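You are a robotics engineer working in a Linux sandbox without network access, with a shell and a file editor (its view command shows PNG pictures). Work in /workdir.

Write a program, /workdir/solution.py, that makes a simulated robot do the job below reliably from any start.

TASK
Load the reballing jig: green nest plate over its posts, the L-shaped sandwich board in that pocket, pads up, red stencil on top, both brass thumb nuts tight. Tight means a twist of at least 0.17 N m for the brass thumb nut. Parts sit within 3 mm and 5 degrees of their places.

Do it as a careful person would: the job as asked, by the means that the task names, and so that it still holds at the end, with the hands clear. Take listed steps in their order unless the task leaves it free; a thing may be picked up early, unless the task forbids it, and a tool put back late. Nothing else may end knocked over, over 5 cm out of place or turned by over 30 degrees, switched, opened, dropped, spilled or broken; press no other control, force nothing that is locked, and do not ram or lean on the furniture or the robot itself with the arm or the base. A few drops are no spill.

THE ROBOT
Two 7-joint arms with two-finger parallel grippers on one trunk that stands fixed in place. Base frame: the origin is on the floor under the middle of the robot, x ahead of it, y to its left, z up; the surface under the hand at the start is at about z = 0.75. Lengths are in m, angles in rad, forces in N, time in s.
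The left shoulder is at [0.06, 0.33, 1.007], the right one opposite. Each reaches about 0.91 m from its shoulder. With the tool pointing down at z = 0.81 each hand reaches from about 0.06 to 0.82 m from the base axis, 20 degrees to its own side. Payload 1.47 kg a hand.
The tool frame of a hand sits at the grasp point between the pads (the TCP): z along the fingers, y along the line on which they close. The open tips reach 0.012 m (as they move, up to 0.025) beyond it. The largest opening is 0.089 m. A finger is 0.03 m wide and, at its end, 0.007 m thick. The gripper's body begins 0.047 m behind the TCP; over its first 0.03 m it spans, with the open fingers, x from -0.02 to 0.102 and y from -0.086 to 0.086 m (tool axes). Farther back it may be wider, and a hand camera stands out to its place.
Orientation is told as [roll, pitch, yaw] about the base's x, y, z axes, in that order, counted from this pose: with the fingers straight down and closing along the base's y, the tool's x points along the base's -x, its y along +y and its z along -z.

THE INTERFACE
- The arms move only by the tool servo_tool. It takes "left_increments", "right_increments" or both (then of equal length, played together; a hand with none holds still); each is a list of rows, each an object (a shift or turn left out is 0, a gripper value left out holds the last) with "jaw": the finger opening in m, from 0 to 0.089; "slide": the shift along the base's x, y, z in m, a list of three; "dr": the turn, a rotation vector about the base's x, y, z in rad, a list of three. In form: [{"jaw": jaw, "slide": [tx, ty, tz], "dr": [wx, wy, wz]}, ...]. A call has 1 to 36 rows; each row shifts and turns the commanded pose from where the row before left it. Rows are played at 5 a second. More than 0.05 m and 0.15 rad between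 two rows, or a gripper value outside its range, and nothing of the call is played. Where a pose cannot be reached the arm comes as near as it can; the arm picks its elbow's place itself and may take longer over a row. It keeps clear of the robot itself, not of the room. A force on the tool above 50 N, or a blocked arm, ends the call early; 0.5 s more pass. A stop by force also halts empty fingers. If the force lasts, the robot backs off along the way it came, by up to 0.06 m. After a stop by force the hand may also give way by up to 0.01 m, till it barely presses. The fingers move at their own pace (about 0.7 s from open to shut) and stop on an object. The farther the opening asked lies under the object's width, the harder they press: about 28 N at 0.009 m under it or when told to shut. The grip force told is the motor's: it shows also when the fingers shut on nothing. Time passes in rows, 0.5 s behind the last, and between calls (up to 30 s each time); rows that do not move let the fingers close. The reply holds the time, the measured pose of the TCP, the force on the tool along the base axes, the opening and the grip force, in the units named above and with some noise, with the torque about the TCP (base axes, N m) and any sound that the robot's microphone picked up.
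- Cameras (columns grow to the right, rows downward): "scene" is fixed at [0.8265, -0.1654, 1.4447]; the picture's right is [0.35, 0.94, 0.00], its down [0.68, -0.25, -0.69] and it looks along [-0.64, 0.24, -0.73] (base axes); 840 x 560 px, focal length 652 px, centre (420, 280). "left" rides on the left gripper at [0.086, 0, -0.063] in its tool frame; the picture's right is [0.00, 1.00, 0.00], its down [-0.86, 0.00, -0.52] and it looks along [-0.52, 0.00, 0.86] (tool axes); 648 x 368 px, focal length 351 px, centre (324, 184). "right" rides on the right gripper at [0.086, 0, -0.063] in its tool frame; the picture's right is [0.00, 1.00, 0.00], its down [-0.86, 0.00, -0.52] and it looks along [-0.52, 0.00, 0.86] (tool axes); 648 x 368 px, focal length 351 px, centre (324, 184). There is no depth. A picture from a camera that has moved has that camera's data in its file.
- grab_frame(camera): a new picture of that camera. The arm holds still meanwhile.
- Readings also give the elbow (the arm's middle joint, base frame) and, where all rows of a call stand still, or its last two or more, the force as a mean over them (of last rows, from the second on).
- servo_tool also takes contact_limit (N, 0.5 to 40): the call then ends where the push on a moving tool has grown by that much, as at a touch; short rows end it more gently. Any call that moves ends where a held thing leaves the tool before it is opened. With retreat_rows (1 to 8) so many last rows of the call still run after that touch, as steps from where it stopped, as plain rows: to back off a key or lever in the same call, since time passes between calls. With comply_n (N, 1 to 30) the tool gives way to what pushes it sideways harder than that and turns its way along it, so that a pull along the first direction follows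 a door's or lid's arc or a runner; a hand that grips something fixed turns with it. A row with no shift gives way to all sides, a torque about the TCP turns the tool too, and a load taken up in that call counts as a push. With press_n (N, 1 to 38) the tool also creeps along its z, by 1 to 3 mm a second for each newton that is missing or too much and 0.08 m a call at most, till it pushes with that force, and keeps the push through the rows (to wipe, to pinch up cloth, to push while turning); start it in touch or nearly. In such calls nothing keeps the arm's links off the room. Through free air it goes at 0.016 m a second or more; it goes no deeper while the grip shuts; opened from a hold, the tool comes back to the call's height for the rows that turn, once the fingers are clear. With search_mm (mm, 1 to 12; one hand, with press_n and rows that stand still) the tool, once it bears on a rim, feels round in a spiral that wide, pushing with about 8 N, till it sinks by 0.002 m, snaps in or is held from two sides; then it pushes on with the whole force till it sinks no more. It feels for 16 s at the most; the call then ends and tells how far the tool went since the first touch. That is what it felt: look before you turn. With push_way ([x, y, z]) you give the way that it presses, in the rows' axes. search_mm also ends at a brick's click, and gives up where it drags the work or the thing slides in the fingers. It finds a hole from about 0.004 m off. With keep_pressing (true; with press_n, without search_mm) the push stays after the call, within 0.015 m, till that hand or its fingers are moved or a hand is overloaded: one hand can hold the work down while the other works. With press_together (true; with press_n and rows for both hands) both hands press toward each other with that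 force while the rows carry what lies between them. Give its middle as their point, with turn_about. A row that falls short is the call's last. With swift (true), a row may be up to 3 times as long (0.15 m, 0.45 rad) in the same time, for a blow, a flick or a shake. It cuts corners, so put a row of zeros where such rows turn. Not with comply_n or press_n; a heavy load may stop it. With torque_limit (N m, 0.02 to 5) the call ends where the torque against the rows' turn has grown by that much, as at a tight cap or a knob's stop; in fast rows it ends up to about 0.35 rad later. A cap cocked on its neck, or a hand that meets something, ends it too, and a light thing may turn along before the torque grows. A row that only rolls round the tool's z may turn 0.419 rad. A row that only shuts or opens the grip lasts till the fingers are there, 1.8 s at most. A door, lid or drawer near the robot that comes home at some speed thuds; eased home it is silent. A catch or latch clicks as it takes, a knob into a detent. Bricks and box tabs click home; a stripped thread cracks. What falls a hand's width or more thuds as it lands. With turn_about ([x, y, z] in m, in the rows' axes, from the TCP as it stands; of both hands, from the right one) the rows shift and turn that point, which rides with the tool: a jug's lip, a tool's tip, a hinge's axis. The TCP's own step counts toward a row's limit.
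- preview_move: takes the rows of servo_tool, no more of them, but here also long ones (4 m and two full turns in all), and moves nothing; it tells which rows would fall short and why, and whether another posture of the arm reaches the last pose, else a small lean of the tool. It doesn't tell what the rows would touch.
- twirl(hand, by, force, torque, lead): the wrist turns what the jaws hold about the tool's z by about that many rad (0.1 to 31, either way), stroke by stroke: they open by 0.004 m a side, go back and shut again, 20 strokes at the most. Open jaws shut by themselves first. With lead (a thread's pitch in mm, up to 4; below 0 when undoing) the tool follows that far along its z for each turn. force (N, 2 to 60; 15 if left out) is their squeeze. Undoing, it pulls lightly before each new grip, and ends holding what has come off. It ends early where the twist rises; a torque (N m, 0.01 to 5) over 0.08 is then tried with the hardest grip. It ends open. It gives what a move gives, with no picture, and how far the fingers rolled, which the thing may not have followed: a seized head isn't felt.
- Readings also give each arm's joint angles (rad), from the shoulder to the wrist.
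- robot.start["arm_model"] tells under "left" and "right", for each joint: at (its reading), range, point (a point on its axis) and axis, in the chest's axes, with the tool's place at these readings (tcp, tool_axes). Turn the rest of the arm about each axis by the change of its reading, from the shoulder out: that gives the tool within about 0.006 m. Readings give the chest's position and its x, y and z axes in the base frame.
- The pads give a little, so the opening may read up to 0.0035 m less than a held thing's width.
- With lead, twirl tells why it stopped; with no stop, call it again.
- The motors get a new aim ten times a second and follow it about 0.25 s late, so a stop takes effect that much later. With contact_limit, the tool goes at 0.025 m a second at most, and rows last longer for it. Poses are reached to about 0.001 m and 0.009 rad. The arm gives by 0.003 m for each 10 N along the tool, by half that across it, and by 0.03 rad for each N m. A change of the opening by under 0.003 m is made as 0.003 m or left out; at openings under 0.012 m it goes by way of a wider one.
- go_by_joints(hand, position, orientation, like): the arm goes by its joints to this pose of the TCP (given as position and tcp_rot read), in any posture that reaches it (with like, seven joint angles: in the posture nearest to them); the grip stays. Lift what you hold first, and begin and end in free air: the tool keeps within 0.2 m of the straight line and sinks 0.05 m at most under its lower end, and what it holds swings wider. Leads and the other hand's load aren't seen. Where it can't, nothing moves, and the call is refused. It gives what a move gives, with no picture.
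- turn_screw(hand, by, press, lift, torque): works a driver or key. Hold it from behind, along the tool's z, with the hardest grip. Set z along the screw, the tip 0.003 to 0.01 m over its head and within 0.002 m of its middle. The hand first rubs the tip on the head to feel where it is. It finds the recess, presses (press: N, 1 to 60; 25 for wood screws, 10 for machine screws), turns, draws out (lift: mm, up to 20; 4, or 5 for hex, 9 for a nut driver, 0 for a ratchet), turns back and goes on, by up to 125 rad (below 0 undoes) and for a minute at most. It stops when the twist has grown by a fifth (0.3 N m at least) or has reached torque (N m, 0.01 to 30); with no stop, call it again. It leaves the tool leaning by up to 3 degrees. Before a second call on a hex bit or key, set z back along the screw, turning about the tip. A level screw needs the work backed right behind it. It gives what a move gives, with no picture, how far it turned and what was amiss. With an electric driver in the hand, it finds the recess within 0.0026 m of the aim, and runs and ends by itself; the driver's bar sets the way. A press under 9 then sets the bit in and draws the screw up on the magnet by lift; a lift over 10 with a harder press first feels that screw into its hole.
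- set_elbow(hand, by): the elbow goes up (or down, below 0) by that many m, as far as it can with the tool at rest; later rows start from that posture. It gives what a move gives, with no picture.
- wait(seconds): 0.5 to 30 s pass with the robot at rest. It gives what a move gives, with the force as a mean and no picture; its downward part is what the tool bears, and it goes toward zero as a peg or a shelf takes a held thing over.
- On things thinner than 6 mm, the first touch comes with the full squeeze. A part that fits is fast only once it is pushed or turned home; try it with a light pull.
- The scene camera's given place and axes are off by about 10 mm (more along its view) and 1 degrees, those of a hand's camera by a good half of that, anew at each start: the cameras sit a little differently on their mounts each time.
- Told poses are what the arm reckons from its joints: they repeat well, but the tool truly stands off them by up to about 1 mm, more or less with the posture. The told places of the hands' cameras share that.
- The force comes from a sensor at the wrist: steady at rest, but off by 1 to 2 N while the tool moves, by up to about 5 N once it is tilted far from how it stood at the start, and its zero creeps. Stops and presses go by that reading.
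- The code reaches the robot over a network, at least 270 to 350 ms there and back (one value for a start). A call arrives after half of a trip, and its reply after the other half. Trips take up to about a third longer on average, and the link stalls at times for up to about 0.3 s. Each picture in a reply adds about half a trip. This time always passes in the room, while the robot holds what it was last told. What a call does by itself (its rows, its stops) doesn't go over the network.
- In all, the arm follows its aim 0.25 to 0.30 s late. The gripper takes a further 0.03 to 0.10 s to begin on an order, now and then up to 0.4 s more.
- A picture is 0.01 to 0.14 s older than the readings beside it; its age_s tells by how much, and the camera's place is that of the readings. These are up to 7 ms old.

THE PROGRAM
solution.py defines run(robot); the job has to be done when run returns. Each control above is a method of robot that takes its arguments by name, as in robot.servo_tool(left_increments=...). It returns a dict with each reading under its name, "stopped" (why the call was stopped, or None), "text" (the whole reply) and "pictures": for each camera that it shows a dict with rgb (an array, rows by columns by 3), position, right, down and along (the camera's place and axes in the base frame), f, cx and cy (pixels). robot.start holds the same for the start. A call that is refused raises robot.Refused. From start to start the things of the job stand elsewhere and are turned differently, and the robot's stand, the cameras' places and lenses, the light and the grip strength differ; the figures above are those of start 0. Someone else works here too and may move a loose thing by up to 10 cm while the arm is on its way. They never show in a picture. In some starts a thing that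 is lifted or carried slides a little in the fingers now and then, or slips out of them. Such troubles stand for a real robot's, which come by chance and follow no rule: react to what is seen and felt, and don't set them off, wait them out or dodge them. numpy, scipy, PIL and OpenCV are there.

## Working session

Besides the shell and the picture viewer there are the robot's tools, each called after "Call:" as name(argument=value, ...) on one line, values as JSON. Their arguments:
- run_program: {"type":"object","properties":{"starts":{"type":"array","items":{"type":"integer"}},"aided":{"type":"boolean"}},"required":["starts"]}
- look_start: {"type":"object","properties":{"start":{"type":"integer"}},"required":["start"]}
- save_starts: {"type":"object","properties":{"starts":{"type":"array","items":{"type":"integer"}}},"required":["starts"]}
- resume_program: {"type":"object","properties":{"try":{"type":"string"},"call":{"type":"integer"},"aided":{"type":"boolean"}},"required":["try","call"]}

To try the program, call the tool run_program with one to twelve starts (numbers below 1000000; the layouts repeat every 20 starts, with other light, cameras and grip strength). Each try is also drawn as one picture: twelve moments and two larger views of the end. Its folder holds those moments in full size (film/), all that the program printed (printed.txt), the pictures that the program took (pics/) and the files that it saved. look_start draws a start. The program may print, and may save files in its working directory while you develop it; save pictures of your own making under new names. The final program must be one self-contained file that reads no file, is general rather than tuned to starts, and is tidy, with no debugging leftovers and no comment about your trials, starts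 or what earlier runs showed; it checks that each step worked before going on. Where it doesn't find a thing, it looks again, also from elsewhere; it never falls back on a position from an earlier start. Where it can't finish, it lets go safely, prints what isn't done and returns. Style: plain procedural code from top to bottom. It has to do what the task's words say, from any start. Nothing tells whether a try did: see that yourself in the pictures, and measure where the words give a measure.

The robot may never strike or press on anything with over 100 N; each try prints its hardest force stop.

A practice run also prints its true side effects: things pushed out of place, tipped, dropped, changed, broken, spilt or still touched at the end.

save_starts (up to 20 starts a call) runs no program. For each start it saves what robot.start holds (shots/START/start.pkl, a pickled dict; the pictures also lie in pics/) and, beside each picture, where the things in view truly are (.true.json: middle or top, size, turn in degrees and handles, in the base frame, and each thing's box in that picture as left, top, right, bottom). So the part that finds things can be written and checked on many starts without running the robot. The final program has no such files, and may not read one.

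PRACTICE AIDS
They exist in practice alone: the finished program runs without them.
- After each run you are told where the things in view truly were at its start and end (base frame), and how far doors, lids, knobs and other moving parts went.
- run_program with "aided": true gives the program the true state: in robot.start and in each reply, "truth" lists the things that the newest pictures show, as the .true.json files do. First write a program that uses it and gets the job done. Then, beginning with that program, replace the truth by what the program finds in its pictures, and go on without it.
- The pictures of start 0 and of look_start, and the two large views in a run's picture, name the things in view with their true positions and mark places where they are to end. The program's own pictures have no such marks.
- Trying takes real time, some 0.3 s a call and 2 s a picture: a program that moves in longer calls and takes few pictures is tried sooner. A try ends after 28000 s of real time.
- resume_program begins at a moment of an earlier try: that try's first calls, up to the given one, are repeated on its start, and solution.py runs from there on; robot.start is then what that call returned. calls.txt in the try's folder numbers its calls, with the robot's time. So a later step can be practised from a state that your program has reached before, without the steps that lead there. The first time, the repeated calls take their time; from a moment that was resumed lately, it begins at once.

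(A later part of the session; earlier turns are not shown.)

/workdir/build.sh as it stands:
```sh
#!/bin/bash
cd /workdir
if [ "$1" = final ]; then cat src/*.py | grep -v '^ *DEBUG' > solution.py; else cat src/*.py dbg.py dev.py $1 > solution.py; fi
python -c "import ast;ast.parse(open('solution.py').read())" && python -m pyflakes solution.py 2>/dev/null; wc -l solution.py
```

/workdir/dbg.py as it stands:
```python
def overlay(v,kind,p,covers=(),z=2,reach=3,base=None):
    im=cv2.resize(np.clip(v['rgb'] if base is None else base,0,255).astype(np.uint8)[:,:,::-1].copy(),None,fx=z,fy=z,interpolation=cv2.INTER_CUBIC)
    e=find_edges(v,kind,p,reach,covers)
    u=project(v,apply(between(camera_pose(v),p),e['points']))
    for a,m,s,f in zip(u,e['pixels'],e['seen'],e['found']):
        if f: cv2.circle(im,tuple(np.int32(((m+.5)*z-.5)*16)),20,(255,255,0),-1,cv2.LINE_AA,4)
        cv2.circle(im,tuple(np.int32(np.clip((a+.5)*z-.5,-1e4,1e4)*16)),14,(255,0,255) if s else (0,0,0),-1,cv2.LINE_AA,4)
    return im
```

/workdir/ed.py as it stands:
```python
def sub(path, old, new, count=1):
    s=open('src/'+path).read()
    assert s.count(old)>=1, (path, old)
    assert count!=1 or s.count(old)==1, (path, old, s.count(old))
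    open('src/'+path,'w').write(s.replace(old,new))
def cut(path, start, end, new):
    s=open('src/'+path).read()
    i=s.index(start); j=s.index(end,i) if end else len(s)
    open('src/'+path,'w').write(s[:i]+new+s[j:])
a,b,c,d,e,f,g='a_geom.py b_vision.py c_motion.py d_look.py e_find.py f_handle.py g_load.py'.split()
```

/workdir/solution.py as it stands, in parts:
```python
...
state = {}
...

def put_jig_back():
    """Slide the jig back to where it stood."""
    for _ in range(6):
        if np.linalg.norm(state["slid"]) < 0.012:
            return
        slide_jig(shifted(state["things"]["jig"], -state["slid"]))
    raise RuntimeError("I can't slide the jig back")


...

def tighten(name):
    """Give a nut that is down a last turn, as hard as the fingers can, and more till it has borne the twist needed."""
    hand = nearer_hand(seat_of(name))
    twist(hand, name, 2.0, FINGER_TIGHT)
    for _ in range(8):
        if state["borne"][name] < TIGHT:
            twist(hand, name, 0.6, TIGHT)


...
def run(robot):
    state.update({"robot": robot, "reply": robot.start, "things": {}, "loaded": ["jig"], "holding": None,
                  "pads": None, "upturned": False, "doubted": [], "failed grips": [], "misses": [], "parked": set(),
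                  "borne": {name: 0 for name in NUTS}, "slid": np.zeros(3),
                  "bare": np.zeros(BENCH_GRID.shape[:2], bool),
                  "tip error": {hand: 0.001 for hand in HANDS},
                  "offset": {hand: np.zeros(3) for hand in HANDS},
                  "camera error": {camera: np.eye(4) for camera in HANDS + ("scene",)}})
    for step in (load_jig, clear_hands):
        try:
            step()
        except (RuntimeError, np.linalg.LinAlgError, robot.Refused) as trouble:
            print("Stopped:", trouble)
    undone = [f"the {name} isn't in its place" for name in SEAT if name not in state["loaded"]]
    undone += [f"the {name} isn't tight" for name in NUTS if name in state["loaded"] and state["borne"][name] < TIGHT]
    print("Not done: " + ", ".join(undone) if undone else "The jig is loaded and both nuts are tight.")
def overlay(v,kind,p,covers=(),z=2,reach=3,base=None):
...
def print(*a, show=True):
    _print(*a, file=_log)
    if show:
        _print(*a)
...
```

```bash
cd /workdir && cat > p5.py <<'EOF'
exec(open('ed.py').read())
sub(g, '''        tighten(name)
    put_jig_back()
''', '''        tighten(name)
''')
sub(g, 'for step in (load_jig, clear_hands):', 'for step in (load_jig, clear_hands, put_jig_back, clear_hands):')
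sub(g, '''    print("Not done: " + ", ".join(undone)''', '''    if not jig_is_back():
        undone.append("the jig isn't back where it stood")
    print("Not done: " + ", ".join(undone)''')
sub(f, '''def put_jig_back():''', '''def jig_is_back():
    return np.linalg.norm(state["slid"]) < 0.012


def put_jig_back():''')
sub(f, '''        if np.linalg.norm(state["slid"]) < 0.012:
            return
''', '''        if jig_is_back():
            return
''')
EOF
python p5.py && ./build.sh final; awk 'length>120' solution.py; python lint.py; grep -n -i -E 'debug|truth|harness|open\(|pickle|trial|\brun [0-9]|start [0-9]' solution.py; tail -32 solution.py; rm -rf src_v7; cp -r src src_v7; cp solution.py final_v7.py; md5sum solution.py
```

```text
1736 solution.py
unused ['run'] dups []
run UNDEFINED {'trouble'}
    pair_nuts()
    for name in NUTS:
        mount(name)
    for name in reversed(NUTS):
        tighten(name)


def clear_hands():
    if state["holding"]:
        set_down()
    for hand in HANDS:
        park(hand)


def run(robot):
    state.update({"robot": robot, "reply": robot.start, "things": {}, "loaded": ["jig"], "holding": None,
                  "pads": None, "upturned": False, "doubted": [], "failed grips": [], "misses": [], "parked": set(),
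                  "borne": {name: 0 for name in NUTS}, "slid": np.zeros(3),
                  "bare": np.zeros(BENCH_GRID.shape[:2], bool),
                  "tip error": {hand: 0.001 for hand in HANDS},
                  "offset": {hand: np.zeros(3) for hand in HANDS},
                  "camera error": {camera: np.eye(4) for camera in HANDS + ("scene",)}})
    for step in (load_jig, clear_hands, put_jig_back, clear_hands):
        try:
            step()
        except (RuntimeError, np.linalg.LinAlgError, robot.Refused) as trouble:
            print("Stopped:", trouble)
    undone = [f"the {name} isn't in its place" for name in SEAT if name not in state["loaded"]]
    undone += [f"the {name} isn't tight" for name in NUTS if name in state["loaded"] and state["borne"][name] < TIGHT]
    if not jig_is_back():
        undone.append("the jig isn't back where it stood")
    print("Not done: " + ", ".join(undone) if undone else "The jig is loaded and both nuts are tight.")
bf90ffa7afc301b6b40eb680948ed571  solution.py
```

Call:
run_program(starts=[2000,2001,2002,2003,2004,2005,2006,2007,2008,2009,2010,2011])

```text
start 2000: the program ran to its end; ended at 740 s after 263 calls; force stops 0; side effects: none; picture: runs/042_start2000/film.png
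truly, at the start (base frame, m): green nest plate middle [0.326, 0.09, 0.755], turned -95.0 degrees; sandwich board middle [0.456, -0.174, 0.752], turned -45.0 degrees; red stencil middle [0.296, -0.083, 0.754], turned -177.0 degrees; brass thumb nut middle [0.257, 0.042, 0.757], turned -71.0 degrees; brass thumb nut middle [0.425, 0.125, 0.757], turned 32.0 degrees; drinking glass middle [0.512, 0.305, 0.793], turned 90.0 degrees; board brush middle [0.54, -0.178, 0.753], turned 121.0 degrees; reballing jig middle [0.415, 0.02, 0.774], turned -90.0 degrees; battery charger plug middle [0.58, 0.39, 0.806], turned 0.0 degrees; press weight middle [0.615, -0.24, 0.776], turned 66.0 degrees; steel parts dish middle [0.615, -0.065, 0.758], turned 90.0 degrees; polishing cloth middle [0.564, 0.056, 0.75], its own corners [[0.649, 0.016, 0.751], [0.603, 0.136, 0.75], [0.482, 0.096, 0.751], [0.528, -0.024, 0.75]], 100% lying open; old phone screen middle [0.56, -0.385, 0.751], turned 90.0 degrees; battery charger cord middle [0.655, 0.293, 0.759]; spare battery middle [0.695, 0.225, 0.752], turned 86.0 degrees; blunt opening shim middle [0.737, -0.23, 0.754], turned 90.0 degrees
truly, at the end (base frame, m): green nest plate middle [0.414, 0.021, 0.773], turned -89.0 degrees; red stencil middle [0.414, 0.02, 0.783], turned -89.0 degrees; brass thumb nut middle [0.414, -0.018, 0.794], turned -58.0 degrees; brass thumb nut middle [0.412, 0.059, 0.794], turned 121.0 degrees; drinking glass middle [0.512, 0.305, 0.793], turned 90.0 degrees; battery charger plug middle [0.58, 0.39, 0.806], turned 0.0 degrees
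The left camera fits its views to 0.31 px.
The right camera fits its views to 0.18 px.
The nest is in its place.
The board is in its place.
The stencil is in its place.
The nut 1 is in its place.
The nut 2 is in its place.
The jig is loaded and both nuts are tight.

start 2001: the program ran to its end; ended at 927 s after 341 calls; force stops 0; side effects: none; picture: runs/042_start2001/film.png
truly, at the start (base frame, m): green nest plate middle [0.377, 0.17, 0.755], turned 15.0 degrees; sandwich board middle [0.482, 0.176, 0.752], turned 120.0 degrees; red stencil middle [0.471, -0.241, 0.754], turned -10.0 degrees; brass thumb nut middle [0.406, -0.098, 0.757], turned -179.0 degrees; brass thumb nut middle [0.322, 0.01, 0.757], turned -49.0 degrees; drinking glass middle [0.562, 0.305, 0.793], turned 90.0 degrees; reballing jig middle [0.465, 0.02, 0.774], turned -90.0 degrees; battery charger plug middle [0.63, 0.39, 0.806], turned 0.0 degrees; board brush middle [0.59, -0.178, 0.753], turned 121.0 degrees; polishing cloth middle [0.614, 0.056, 0.75], its own corners [[0.699, 0.016, 0.751], [0.653, 0.136, 0.75], [0.532, 0.096, 0.751], [0.578, -0.024, 0.75]], 100% lying open; battery charger cord middle [0.705, 0.293, 0.759]; steel parts dish middle [0.665, -0.065, 0.758], turned 90.0 degrees; press weight middle [0.665, -0.24, 0.776], turned 66.0 degrees
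truly, at the end (base frame, m): green nest plate middle [0.465, 0.02, 0.773], turned -88.0 degrees; red stencil middle [0.465, 0.02, 0.783], turned -88.0 degrees; brass thumb nut middle [0.466, -0.019, 0.794], turned 118.0 degrees; brass thumb nut middle [0.464, 0.059, 0.794], turned -76.0 degrees; drinking glass middle [0.562, 0.305, 0.793], turned 90.0 degrees; battery charger plug middle [0.63, 0.39, 0.806], turned 0.0 degrees
truly, parts that move: charger switch slides from 0 (shut) to 10 (open) mm: 0 at the start, 0 to 0 on the way, 0 at the end
The left camera fits its views to 0.27 px.
The right camera fits its views to 0.25 px.
The nest has slipped out of the fingers.
The nest is in its place.
The board is in its place.
The stencil is in its place.
The nut 1 is in its place.
The nut 2 is in its place.
The jig is loaded and both nuts are tight.

start 2002: the program ran to its end; ended at 844 s after 310 calls; force stops 0; side effects: none; picture: runs/042_start2002/film.png
truly, at the start (base frame, m): green nest plate middle [0.476, 0.181, 0.755], turned -111.0 degrees; sandwich board middle [0.37, 0.189, 0.752], turned 103.0 degrees; red stencil middle [0.502, -0.194, 0.754], turned 90.0 degrees; brass thumb nut middle [0.339, -0.103, 0.757], turned -175.0 degrees; brass thumb nut middle [0.44, -0.092, 0.757], turned 5.0 degrees; reballing jig middle [0.465, 0.02, 0.774], turned -90.0 degrees; drinking glass middle [0.562, 0.305, 0.793], turned 90.0 degrees; polishing cloth middle [0.614, 0.056, 0.75], its own corners [[0.699, 0.016, 0.751], [0.653, 0.136, 0.75], [0.532, 0.096, 0.751], [0.578, -0.024, 0.75]], 100% lying open; board brush middle [0.59, -0.178, 0.753], turned 121.0 degrees; battery charger plug middle [0.63, 0.39, 0.806],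 turned 0.0 degrees; press weight middle [0.665, -0.24, 0.776], turned 66.0 degrees; battery charger cord middle [0.705, 0.293, 0.759]; old phone screen middle [0.61, -0.385, 0.751], turned 90.0 degrees; spare battery middle [0.75, 0.145, 0.752], turned 93.0 degrees; spare battery middle [0.745, 0.225, 0.752], turned 86.0 degrees; steel parts dish middle [0.665, -0.065, 0.758], turned 90.0 degrees
truly, at the end (base frame, m): green nest plate middle [0.463, 0.019, 0.773], turned -94.0 degrees; red stencil middle [0.463, 0.019, 0.783], turned -94.0 degrees; brass thumb nut middle [0.46, -0.02, 0.794], turned 68.0 degrees; brass thumb nut middle [0.465, 0.057, 0.794], turned -91.0 degrees; drinking glass middle [0.562, 0.305, 0.793], turned 90.0 degrees; battery charger plug middle [0.63, 0.39, 0.806], turned 0.0 degrees
truly, parts that move: right mat lid turns from 0 (shut) to 150 (open) degrees: -0 at the start, -0 to -0 on the way, -0 at the end
The left camera fits its views to 0.31 px.
The right camera fits its views to 0.32 px.
The nest is in its place.
The board is in its place.
The stencil is in its place.
The nut 1 is in its place.
The nut 2 stopped 5 mm short.
The nut 2 is in its place.
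The jig is loaded and both nuts are tight.

start 2003: the program ran to its end; ended at 157 s after 47 calls; force stops 0; side effects: none; picture: runs/042_start2003/film.png
truly, at the start (base frame, m): green nest plate middle [0.43, 0.154, 0.755], turned 65.0 degrees; sandwich board middle [0.25, -0.017, 0.752], turned -69.0 degrees; red stencil middle [0.274, -0.132, 0.754], turned -104.0 degrees; brass thumb nut middle [0.435, -0.194, 0.757], turned -160.0 degrees; brass thumb nut middle [0.315, 0.141, 0.757], turned -83.0 degrees; drinking glass middle [0.512, 0.305, 0.793], turned 90.0 degrees; reballing jig middle [0.415, 0.02, 0.774], turned -90.0 degrees; board brush middle [0.54, -0.178, 0.753], turned 121.0 degrees; polishing cloth middle [0.564, 0.056, 0.75], its own corners [[0.649, 0.016, 0.751], [0.603, 0.136, 0.75], [0.482, 0.096, 0.751], [0.528, -0.024, 0.75]], 100% lying open; battery charger plug middle [0.58, 0.39, 0.806], turned 0.0 degrees; press weight middle [0.615, -0.24, 0.776], turned 66.0 degrees; old phone screen middle [0.56, -0.385, 0.751], turned 90.0 degrees; battery charger cord middle [0.655, 0.293, 0.759]; steel parts dish middle [0.615, -0.065, 0.758], turned 90.0 degrees; spare battery middle [0.7, 0.145, 0.752], turned 93.0 degrees; spare battery middle [0.695, 0.225, 0.752], turned 86.0 degrees
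truly, at the end (base frame, m): green nest plate middle [0.43, 0.154, 0.755], turned 65.0 degrees; sandwich board middle [0.25, -0.017, 0.752], turned -69.0 degrees; red stencil middle [0.274, -0.132, 0.754], turned -104.0 degrees; brass thumb nut middle [0.435, -0.194, 0.757], turned -160.0 degrees; brass thumb nut middle [0.315, 0.141, 0.757], turned -83.0 degrees; top right small parts cabinet drawer middle [0.415, 0.595, 0.848], slid to 0.0 (shut 0.0, open 0.125); second right small parts cabinet drawer middle [0.415, 0.595, 0.775], slid to 0.0 (shut 0.0, open 0.125); drinking glass middle [0.512, 0.305, 0.793], turned 90.0 degrees; battery charger plug middle [0.58, 0.39, 0.806], turned 0.0 degrees; old phone screen middle [0.56, -0.385, 0.751], turned 90.0 degrees; third right small parts cabinet drawer middle [0.415, 0.595, 0.702], slid to 0.0 (shut 0.0, open 0.125)
truly, parts that move: top right small parts cabinet drawer slides from 0 (shut) to 125 (open) mm: 0 at the start, 0 to 0 on the way, 0 at the end; second right small parts cabinet drawer slides from 0 (shut) to 125 (open) mm: 0 at the start, 0 to 0 on the way, 0 at the end; third right small parts cabinet drawer slides from 0 (shut) to 125 (open) mm: 0 at the start, 0 to 0 on the way, 0 at the end; charger switch slides from 0 (shut) to 10 (open) mm: 0 at the start, 0 to 0 on the way, 0 at the end; screwdriver swivel cap turns from 0 (shut) to 360 (open) degrees: 0 at the start, 0 to 0 on the way, 0 at the end; right mat lid turns from 0 (shut) to 150 (open) degrees: -0 at the start, -0 to -0 on the way, -0 at the end
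Stopped: I can't find the stencil or the nut 1 or the nut 2
Not done: the nest isn't in its place, the board isn't in its place, the stencil isn't in its place, the nut 1 isn't in its place, the nut 2 isn't in its place

start 2004: the program ran to its end; ended at 783 s after 260 calls; force stops 0; side effects: none; picture: runs/042_start2004/film.png
truly, at the start (base frame, m): green nest plate middle [0.457, 0.094, 0.755], turned 30.0 degrees; sandwich board middle [0.506, -0.346, 0.752], turned -140.0 degrees; red stencil middle [0.414, -0.196, 0.754], turned -11.0 degrees; brass thumb nut middle [0.358, -0.078, 0.757], turned 27.0 degrees; brass thumb nut middle [0.408, -0.366, 0.757], turned -59.0 degrees; old phone screen middle [0.61, -0.485, 0.751], turned 90.0 degrees; reballing jig middle [0.465, -0.08, 0.774], turned -90.0 degrees; logic board middle [0.61, -0.615, 0.751], turned 92.0 degrees; polishing cloth middle [0.614, -0.044, 0.75], its own corners [[0.699, -0.084, 0.751], [0.653, 0.036, 0.75], [0.532, -0.004, 0.751], [0.578, -0.124, 0.75]], 100% lying open; drinking glass middle [0.562, 0.205, 0.793], turned 90.0 degrees; press weight middle [0.665, -0.34, 0.776], turned 66.0 degrees; board brush middle [0.59, -0.278, 0.753], turned 121.0 degrees; logic board middle [0.61, -0.69, 0.751], turned 88.0 degrees; yellow spudger middle [0.76, -0.453, 0.757], turned 90.0 degrees; right mat lid middle [0.765, -0.524, 0.759], turned to -0.0 degrees (shut 0.0, open 150.0); steel parts dish middle [0.665, -0.165, 0.758], turned 90.0 degrees
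truly, at the end (base frame, m): green nest plate middle [0.465, -0.08, 0.773], turned -91.0 degrees; red stencil middle [0.465, -0.08, 0.783], turned -91.0 degrees; brass thumb nut middle [0.465, -0.041, 0.794], turned 12.0 degrees; brass thumb nut middle [0.464, -0.119, 0.794], turned -144.0 degrees; drinking glass middle [0.562, 0.205, 0.793], turned 90.0 degrees; old phone screen middle [0.61, -0.485, 0.751], turned 90.0 degrees; board brush middle [0.59, -0.278, 0.753], turned 121.0 degrees
truly, parts that move: right mat lid turns from 0 (shut) to 150 (open) degrees: -0 at the start, -0 to -0 on the way, -0 at the end; middle mat lid turns from 0 (shut) to 150 (open) degrees: -0 at the start, -0 to -0 on the way, -0 at the end; left mat lid turns from 0 (shut) to 150 (open) degrees: -0 at the start, -0 to -0 on the way, -0 at the end; third right small parts cabinet drawer slides from 0 (shut) to 125 (open) mm: 0 at the start, 0 to 0 on the way, 0 at the end
The left camera fits its views to 0.22 px.
The right camera fits its views to 0.22 px.
The nest is in its place.
The board is in its place.
The stencil is in its place.
The nut 1 is in its place.
The nut 2 is in its place.
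The jig is loaded and both nuts are tight.

start 2005: the program ran to its end; ended at 988 s after 377 calls; force stops 0; side effects: none; picture: runs/042_start2005/film.png
truly, at the start (base frame, m): green nest plate middle [0.618, 0.205, 0.755], turned 124.0 degrees; sandwich board middle [0.587, -0.018, 0.752], turned -135.0 degrees; red stencil middle [0.667, -0.13, 0.754], turned -5.0 degrees; brass thumb nut middle [0.641, -0.224, 0.757], turned 81.0 degrees; brass thumb nut middle [0.58, 0.11, 0.757], turned -68.0 degrees; reballing jig middle [0.715, 0.02, 0.774], turned -90.0 degrees
truly, at the end (base frame, m): green nest plate middle [0.707, 0.011, 0.773], turned -92.0 degrees; red stencil middle [0.707, 0.011, 0.783], turned -92.0 degrees; brass thumb nut middle [0.706, -0.028, 0.794], turned -14.0 degrees; brass thumb nut middle [0.708, 0.05, 0.794], turned -30.0 degrees
truly, parts that move: top right small parts cabinet drawer slides from 0 (shut) to 125 (open) mm: 0 at the start, 0 to 0 on the way, 0 at the end; second right small parts cabinet drawer slides from 0 (shut) to 125 (open) mm: 0 at the start, 0 to 0 on the way, 0 at the end; third right small parts cabinet drawer slides from 0 (shut) to 125 (open) mm: 0 at the start, 0 to 0 on the way, 0 at the end; bottom right small parts cabinet drawer slides from 0 (shut) to 125 (open) mm: 0 at the start, 0 to 0 on the way, 0 at the end
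The left camera fits its views to 0.35 px.
The right camera fits its views to 0.53 px.
The nest is in its place.
The board is in its place.
The stencil doesn't sit right.
The stencil is in its place.
The nut 1 is in its place.
The nut 2 is in its place.
The jig is loaded and both nuts are tight.

start 2006: the program ran to its end; ended at 907 s after 303 calls; force stops 0; side effects: none; picture: runs/042_start2006/film.png
truly, at the start (base frame, m): green nest plate middle [0.443, 0.245, 0.755], turned 89.0 degrees; sandwich board middle [0.286, 0.195, 0.752], turned 62.0 degrees; red stencil middle [0.333, -0.064, 0.754], turned 137.0 degrees; brass thumb nut middle [0.366, 0.216, 0.757], turned -18.0 degrees; brass thumb nut middle [0.326, 0.086, 0.757], turned -120.0 degrees; reballing jig middle [0.415, 0.07, 0.774], turned -90.0 degrees; board brush middle [0.54, -0.128, 0.753], turned 121.0 degrees; steel parts dish middle [0.615, -0.015, 0.758], turned 90.0 degrees; polishing cloth middle [0.564, 0.106, 0.75], its own corners [[0.649, 0.066, 0.751], [0.603, 0.186, 0.75], [0.482, 0.146, 0.751], [0.528, 0.026, 0.75]], 100% lying open; drinking glass middle [0.512, 0.355, 0.793], turned 90.0 degrees; press weight middle [0.615, -0.19, 0.776], turned 66.0 degrees; battery charger plug middle [0.58, 0.44, 0.806], turned 0.0 degrees; spare battery middle [0.7, 0.195, 0.752], turned 93.0 degrees; blunt opening shim middle [0.737, -0.181, 0.754], turned 90.0 degrees; battery charger cord middle [0.655, 0.343, 0.759]
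truly, at the end (base frame, m): green nest plate middle [0.412, 0.069, 0.773], turned -93.0 degrees; red stencil middle [0.412, 0.069, 0.783], turned -93.0 degrees; brass thumb nut middle [0.414, 0.108, 0.794], turned 40.0 degrees; brass thumb nut middle [0.41, 0.03, 0.794], turned -62.0 degrees; drinking glass middle [0.512, 0.355, 0.793], turned 90.0 degrees; logic board middle [0.56, -0.54, 0.751], turned 88.0 degrees; glass dish middle [0.522, -0.65, 0.766], turned 90.0 degrees
truly, parts that move: second right small parts cabinet drawer slides from 0 (shut) to 125 (open) mm: 0 at the start, 0 to 0 on the way, 0 at the end; third right small parts cabinet drawer slides from 0 (shut) to 125 (open) mm: 0 at the start, 0 to 0 on the way, 0 at the end; charger switch slides from 0 (shut) to 10 (open) mm: 0 at the start, 0 to 0 on the way, 0 at the end
The left camera fits its views to 0.50 px.
The right camera fits its views to 0.26 px.
The nest is in its place.
The board is in its place.
The stencil is in its place.
The nut 1 is in its place.
The nut 2 is in its place.
The jig is loaded and both nuts are tight.

start 2007: the program ran to its end; ended at 984 s after 373 calls; force stops 0; side effects: none; picture: runs/042_start2007/film.png
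truly, at the start (base frame, m): green nest plate middle [0.408, 0.198, 0.755], turned -148.0 degrees; sandwich board middle [0.355, 0.042, 0.752], turned 143.0 degrees; red stencil middle [0.449, -0.235, 0.754], turned 92.0 degrees; brass thumb nut middle [0.514, -0.194, 0.757], turned -122.0 degrees; brass thumb nut middle [0.401, -0.098, 0.757], turned -64.0 degrees; reballing jig middle [0.515, 0.02, 0.774], turned -90.0 degrees; board brush middle [0.64, -0.178, 0.753], turned 121.0 degrees; drinking glass middle [0.612, 0.305, 0.793], turned 90.0 degrees; polishing cloth middle [0.664, 0.057, 0.75], its own corners [[0.749, 0.016, 0.751], [0.703, 0.136, 0.75], [0.582, 0.096, 0.751], [0.628, -0.024, 0.75]], 100% lying open; press weight middle [0.715, -0.24, 0.776], turned 66.0 degrees; old phone screen middle [0.66, -0.385, 0.751], turned 90.0 degrees; steel parts dish middle [0.715, -0.065, 0.758], turned 90.0 degrees; battery charger plug middle [0.68, 0.39, 0.806], turned 0.0 degrees
truly, at the end (base frame, m): green nest plate middle [0.516, 0.019, 0.773], turned -89.0 degrees; red stencil middle [0.515, 0.019, 0.783], turned -89.0 degrees; brass thumb nut middle [0.515, 0.058, 0.794], turned 64.0 degrees; brass thumb nut middle [0.516, -0.02, 0.794], turned -145.0 degrees; drinking glass middle [0.612, 0.305, 0.793], turned 90.0 degrees; battery charger plug middle [0.68, 0.39, 0.806], turned 0.0 degrees
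truly, parts that move: third right small parts cabinet drawer slides from 0 (shut) to 125 (open) mm: 0 at the start, 0 to 0 on the way, 0 at the end; second right small parts cabinet drawer slides from 0 (shut) to 125 (open) mm: 0 at the start, 0 to 0 on the way, 0 at the end
The left camera fits its views to 0.35 px.
The right camera fits its views to 0.41 px.
The nest is in its place.
The board stopped 3 mm short.
The board is in its place.
The stencil has slipped out of the fingers.
The stencil is in its place.
The nut 1 is in its place.
The nut 2 has slipped out of the fingers.
The nut 2 is in its place.
The jig is loaded and both nuts are tight.

start 2008: the program ran to its end; ended at 1031 s after 393 calls; force stops 0; side effects: none; picture: runs/042_start2008/film.png
truly, at the start (base frame, m): green nest plate middle [0.503, 0.067, 0.755], turned -102.0 degrees; sandwich board middle [0.363, -0.042, 0.752], turned 28.0 degrees; red stencil middle [0.411, -0.281, 0.754], turned 62.0 degrees; brass thumb nut middle [0.329, -0.154, 0.757], turned 112.0 degrees; brass thumb nut middle [0.429, 0.099, 0.757], turned -158.0 degrees; drinking glass middle [0.562, 0.205, 0.793], turned 90.0 degrees; board brush middle [0.59, -0.278, 0.753], turned 121.0 degrees; press weight middle [0.665, -0.34, 0.776], turned 66.0 degrees; old phone screen middle [0.61, -0.485, 0.751], turned 90.0 degrees; battery charger plug middle [0.63, 0.29, 0.806], turned 0.0 degrees; reballing jig middle [0.465, -0.08, 0.774], turned -90.0 degrees; steel parts dish middle [0.665, -0.165, 0.758], turned 90.0 degrees; battery charger cord middle [0.705, 0.193, 0.759]; logic board middle [0.61, -0.615, 0.751], turned 92.0 degrees; polishing cloth middle [0.614, -0.044,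 0.75], its own corners [[0.699, -0.084, 0.751], [0.653, 0.036, 0.75], [0.532, -0.004, 0.751], [0.578, -0.124, 0.75]], 100% lying open; yellow spudger middle [0.76, -0.453, 0.757], turned 90.0 degrees
truly, at the end (base frame, m): green nest plate middle [0.463, -0.08, 0.773], turned -92.0 degrees; red stencil middle [0.464, -0.08, 0.783], turned -92.0 degrees; brass thumb nut middle [0.462, -0.119, 0.794], turned 8.0 degrees; brass thumb nut middle [0.465, -0.041, 0.794], turned -89.0 degrees; battery charger plug middle [0.63, 0.29, 0.806], turned 0.0 degrees; drinking glass middle [0.562, 0.205, 0.793], turned 90.0 degrees
truly, parts that move: right mat lid turns from 0 (shut) to 150 (open) degrees: -0 at the start, -0 to -0 on the way, -0 at the end; middle mat lid turns from 0 (shut) to 150 (open) degrees: -0 at the start, -0 to -0 on the way, -0 at the end; third right small parts cabinet drawer slides from 0 (shut) to 125 (open) mm: 0 at the start, 0 to 0 on the way, 0 at the end
The left camera fits its views to 0.37 px.
The right camera fits its views to 0.33 px.
The nest has slipped out of the fingers.
The nest is in its place.
The board has slipped out of the fingers.
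The board is in its place.
The stencil is in its place.
The nut 1 has slipped out of the fingers.
The nut 1 is in its place.
The nut 2 stopped 3 mm short.
The nut 2 is in its place.
The jig is loaded and both nuts are tight.

start 2009: the program ran to its end; ended at 846 s after 306 calls; force stops 0; side effects: none; picture: runs/042_start2009/film.png
truly, at the start (base frame, m): green nest plate middle [0.348, 0.18, 0.755], turned 83.0 degrees; sandwich board middle [0.263, 0.089, 0.752], turned -102.0 degrees; red stencil middle [0.396, -0.213, 0.754], turned -31.0 degrees; brass thumb nut middle [0.32, 0.038, 0.757], turned -180.0 degrees; brass thumb nut middle [0.27, -0.086, 0.757], turned 35.0 degrees; drinking glass middle [0.512, 0.305, 0.793], turned 90.0 degrees; board brush middle [0.54, -0.178, 0.753], turned 121.0 degrees; reballing jig middle [0.415, 0.02, 0.774], turned -90.0 degrees; polishing cloth middle [0.564, 0.056, 0.75], its own corners [[0.649, 0.016, 0.751], [0.603, 0.136, 0.75], [0.482, 0.096, 0.751], [0.528, -0.024, 0.75]], 100% lying open; battery charger plug middle [0.58, 0.39, 0.806], turned 0.0 degrees; press weight middle [0.615, -0.24, 0.776], turned 66.0 degrees; steel parts dish middle [0.615, -0.065, 0.758], turned 90.0 degrees; battery charger cord middle [0.655, 0.293, 0.759]; spare battery middle [0.695, 0.225, 0.752], turned 86.0 degrees; spare battery middle [0.7, 0.145, 0.752], turned 93.0 degrees; old phone screen middle [0.56, -0.385, 0.751], turned 90.0 degrees
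truly, at the end (base frame, m): green nest plate middle [0.412, 0.019, 0.773], turned -90.0 degrees; red stencil middle [0.412, 0.019, 0.783], turned -90.0 degrees; brass thumb nut middle [0.412, 0.058, 0.794], turned -148.0 degrees; brass thumb nut middle [0.411, -0.02, 0.794], turned -99.0 degrees; drinking glass middle [0.512, 0.305, 0.793], turned 90.0 degrees; battery charger plug middle [0.58, 0.39, 0.806], turned 0.0 degrees
The left camera fits its views to 0.21 px.
The right camera fits its views to 0.29 px.
The nest has slipped out of the fingers.
The nest is in its place.
The board is in its place.
The stencil is in its place.
The nut 1 is in its place.
The nut 2 is in its place.
The jig is loaded and both nuts are tight.

start 2010: the program ran to its end; ended at 816 s after 263 calls; force stops 0; side effects: none; picture: runs/042_start2010/film.png
truly, at the start (base frame, m): green nest plate middle [0.436, 0.23, 0.755], turned 107.0 degrees; sandwich board middle [0.321, -0.143, 0.752], turned 32.0 degrees; red stencil middle [0.365, 0.026, 0.754], turned -91.0 degrees; brass thumb nut middle [0.294, 0.225, 0.757], turned -35.0 degrees; brass thumb nut middle [0.512, 0.243, 0.757], turned 151.0 degrees; drinking glass middle [0.562, 0.355, 0.793], turned 90.0 degrees; battery charger plug middle [0.63, 0.44, 0.806], turned 0.0 degrees; reballing jig middle [0.465, 0.07, 0.774], turned -90.0 degrees; battery charger cord middle [0.705, 0.343, 0.759]; board brush middle [0.59, -0.128, 0.753], turned 121.0 degrees; polishing cloth middle [0.614, 0.106, 0.75], its own corners [[0.699, 0.066, 0.751], [0.653, 0.186, 0.75], [0.532, 0.146, 0.751], [0.578, 0.026, 0.75]], 100% lying open; steel parts dish middle [0.665, -0.015, 0.758], turned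 90.0 degrees; spare battery middle [0.745, 0.275, 0.752], turned 86.0 degrees; press weight middle [0.665, -0.19, 0.776], turned 66.0 degrees
truly, at the end (base frame, m): green nest plate middle [0.462, 0.07, 0.773], turned -89.0 degrees; red stencil middle [0.463, 0.07, 0.783], turned -89.0 degrees; brass thumb nut middle [0.463, 0.032, 0.794], turned 64.0 degrees; brass thumb nut middle [0.462, 0.11, 0.794], turned -112.0 degrees; drinking glass middle [0.562, 0.355, 0.793], turned 90.0 degrees; logic board middle [0.61, -0.465, 0.751], turned 92.0 degrees; old phone screen middle [0.61, -0.335, 0.751], turned 90.0 degrees
The left camera fits its views to 0.30 px.
The right camera fits its views to 0.38 px.
The nest is in its place.
The board is in its place.
The stencil is in its place.
The nut 1 is in its place.
The nut 2 is in its place.
The jig is loaded and both nuts are tight.

start 2011: the program ran to its end; ended at 872 s after 318 calls; force stops 0; side effects: none; picture: runs/042_start2011/film.png
truly, at the start (base frame, m): green nest plate middle [0.462, 0.298, 0.755], turned 86.0 degrees; sandwich board middle [0.364, 0.102, 0.752], turned -41.0 degrees; red stencil middle [0.402, -0.121, 0.754], turned -120.0 degrees; brass thumb nut middle [0.433, 0.105, 0.757], turned -131.0 degrees; brass thumb nut middle [0.472, 0.0, 0.757], turned -43.0 degrees; drinking glass middle [0.612, 0.405, 0.793], turned 90.0 degrees; reballing jig middle [0.515, 0.12, 0.774], turned -90.0 degrees; battery charger plug middle [0.68, 0.49, 0.806], turned 0.0 degrees; board brush middle [0.64, -0.078, 0.753], turned 121.0 degrees; polishing cloth middle [0.664, 0.156, 0.75], its own corners [[0.749, 0.116, 0.751], [0.703, 0.236, 0.75], [0.582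, 0.196, 0.751], [0.628, 0.076, 0.75]], 100% lying open; press weight middle [0.715, -0.14, 0.776], turned 66.0 degrees; old phone screen middle [0.66, -0.285, 0.751], turned 90.0 degrees; battery charger cord middle [0.755, 0.393, 0.759]; spare battery middle [0.795, 0.325, 0.752], turned 86.0 degrees; steel parts dish middle [0.715, 0.035, 0.758], turned 90.0 degrees
truly, at the end (base frame, m): green nest plate middle [0.514, 0.119, 0.773], turned -90.0 degrees; red stencil middle [0.514, 0.119, 0.783], turned -90.0 degrees; brass thumb nut middle [0.514, 0.158, 0.794], turned -131.0 degrees; brass thumb nut middle [0.514, 0.08, 0.794], turned -171.0 degrees; drinking glass middle [0.612, 0.405, 0.793], turned 90.0 degrees
The left camera fits its views to 0.42 px.
The right camera fits its views to 0.20 px.
The nest doesn't sit right.
The nest is in its place.
The board is in its place.
The stencil is in its place.
The nut 1 is in its place.
The nut 2 is in its place.
The jig is loaded and both nuts are tight.
```

```bash
cd /workdir && ls runs/042_start2003 runs/042_start2003/pics | head -60; cat runs/042_start2003/calls.txt | cut -c1-160 | head -60
```

```text
runs/042_start2003:
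calls.txt
film
film.png
pics
printed.txt
solution.py

runs/042_start2003/pics:
000_left.json
000_left.png
000_right.json
000_right.png
000_scene.json
000_scene.png
007_scene.json
007_scene.png
010_left.json
010_left.png
013_left.json
013_left.png
016_left.json
016_left.png
019_left.json
019_left.png
024_right.json
024_right.png
027_right.json
027_right.png
033_left.json
033_left.png
036_left.json
036_left.png
041_right.json
041_right.png
045_right.json
045_right.png
051_left.json
051_left.png
055_left.json
055_left.png
060_right.json
060_right.png
063_right.json
063_right.png
1 6.4 s servo_tool
2 7.5 s go_by_joints
3 14.1 s servo_tool
4 15.8 s go_by_joints
5 16.2 s grab_frame
6 21.8 s servo_tool
7 22.2 s grab_frame
8 29.9 s servo_tool
9 30.3 s grab_frame
10 36.9 s servo_tool
11 37.3 s grab_frame
12 43.6 s servo_tool
13 44.0 s grab_frame
14 48.1 s servo_tool
15 50.0 s go_by_joints
16 54.4 s servo_tool
17 54.8 s grab_frame
18 62.3 s servo_tool
19 62.7 s grab_frame
20 68.2 s servo_tool
21 70.3 s go_by_joints
22 75.0 s servo_tool
23 75.5 s grab_frame
24 83.1 s servo_tool
25 83.5 s grab_frame
26 87.5 s servo_tool
27 89.4 s go_by_joints
28 93.8 s servo_tool
29 94.2 s grab_frame
30 102.5 s servo_tool
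31 103.6 s servo_tool
32 104.0 s grab_frame
33 109.9 s servo_tool
34 114.3 s go_by_joints
35 119.5 s servo_tool
36 119.9 s grab_frame
37 128.3 s servo_tool
38 129.5 s servo_tool
39 129.9 s grab_frame
40 134.7 s servo_tool
41 136.8 s go_by_joints
42 141.0 s servo_tool
43 141.4 s grab_frame
44 148.8 s servo_tool
45 149.2 s grab_frame
46 154.6 s servo_tool
47 156.7 s go_by_joints
```

View /workdir/runs/042_start2003/film.png

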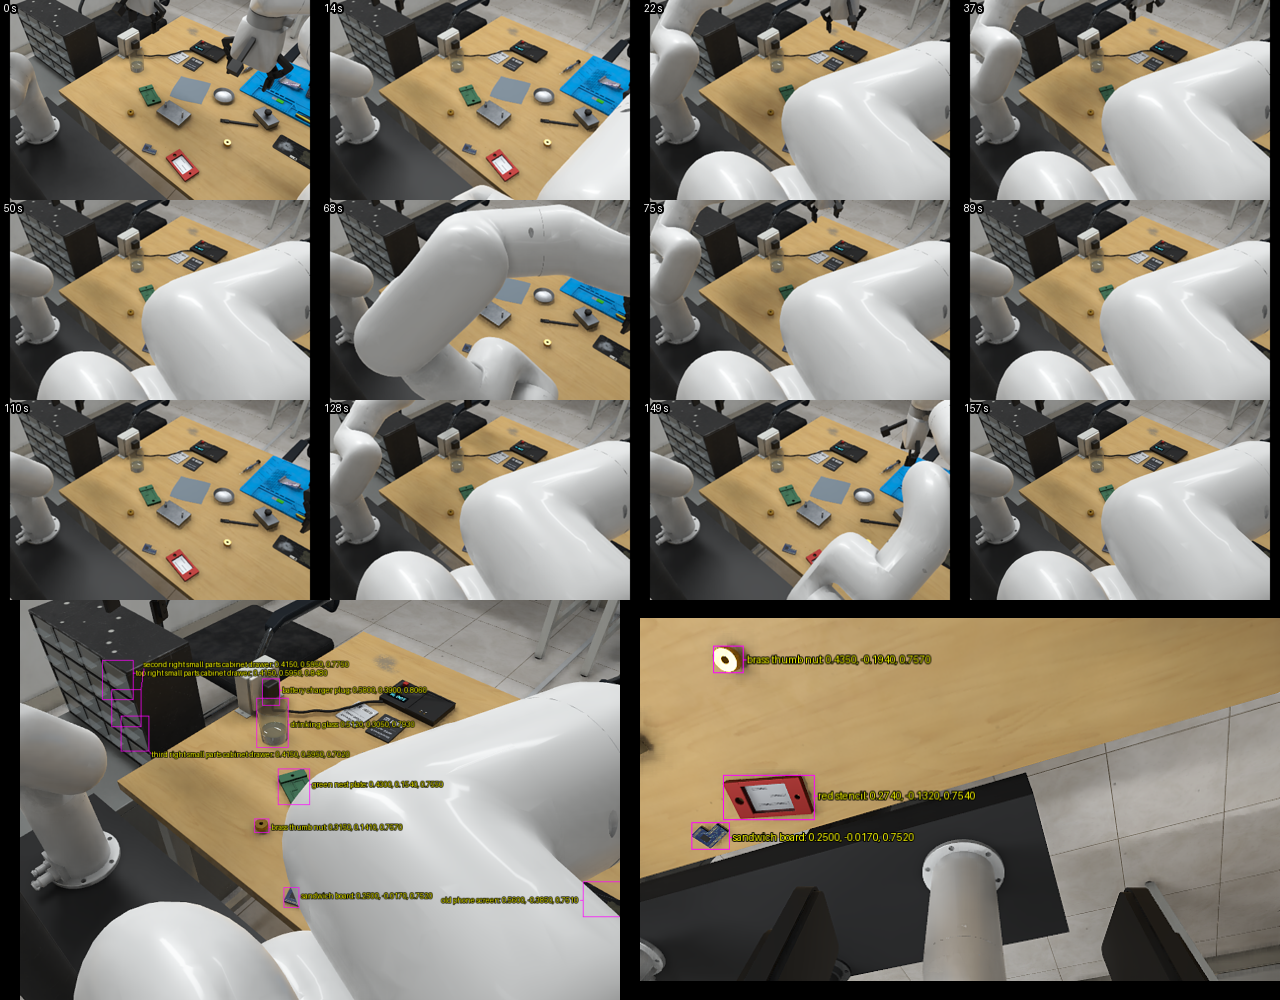

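```bash
cd /workdir && cat > t33.py <<'EOF'
exec(open('lib.py').read())
import json
def load(p):
    d=json.load(open(p.replace('.png','.json')))
    d['rgb']=cv2.imread(p)[:,:,::-1]
    return d
print(open('runs/042_start2003/pics/007_scene.json').read())
EOF
python t33.py; python - <<'EOF'
import glob,json,numpy as np
seen={}
for p in sorted(glob.glob('/workdir/runs/*/pics/000_scene.json')+glob.glob('/workdir/shots/*/pics/000_scene.json')):
    d=json.load(open(p)); s=p.split('/')[-3].split('start')[-1]
    seen[s]=d
print(len(seen))
print(list(d.keys()))
EOF
```

```text
{"position": [-0.1145, -0.3888, 1.5065], "right": [0.6802, -0.733, 0.0], "down": [-0.5204, -0.4829, -0.7043], "along": [0.5163, 0.479, -0.7099], "f": 769.3, "cx": 420.0, "cy": 280.0, "age_s": 0.05}
109
['position', 'right', 'down', 'along', 'f', 'cx', 'cy', 'age_s']
```

```bash
cd /workdir && python - <<'EOF'
import cv2,glob,numpy as np
fs=sorted(glob.glob('runs/042_start2003/pics/*.png'))[3:]
ims=[cv2.putText(cv2.resize(cv2.imread(f),(420,240)),f.split('/')[-1],(5,15),0,0.5,(0,0,255),1) for f in fs]
ims+= [np.zeros_like(ims[0])]*(16-len(ims))
cv2.imwrite('v/a.png',np.vstack([np.hstack(ims[i:i+4]) for i in range(0,16,4)]))
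EOF
```

```text
(no output)
```

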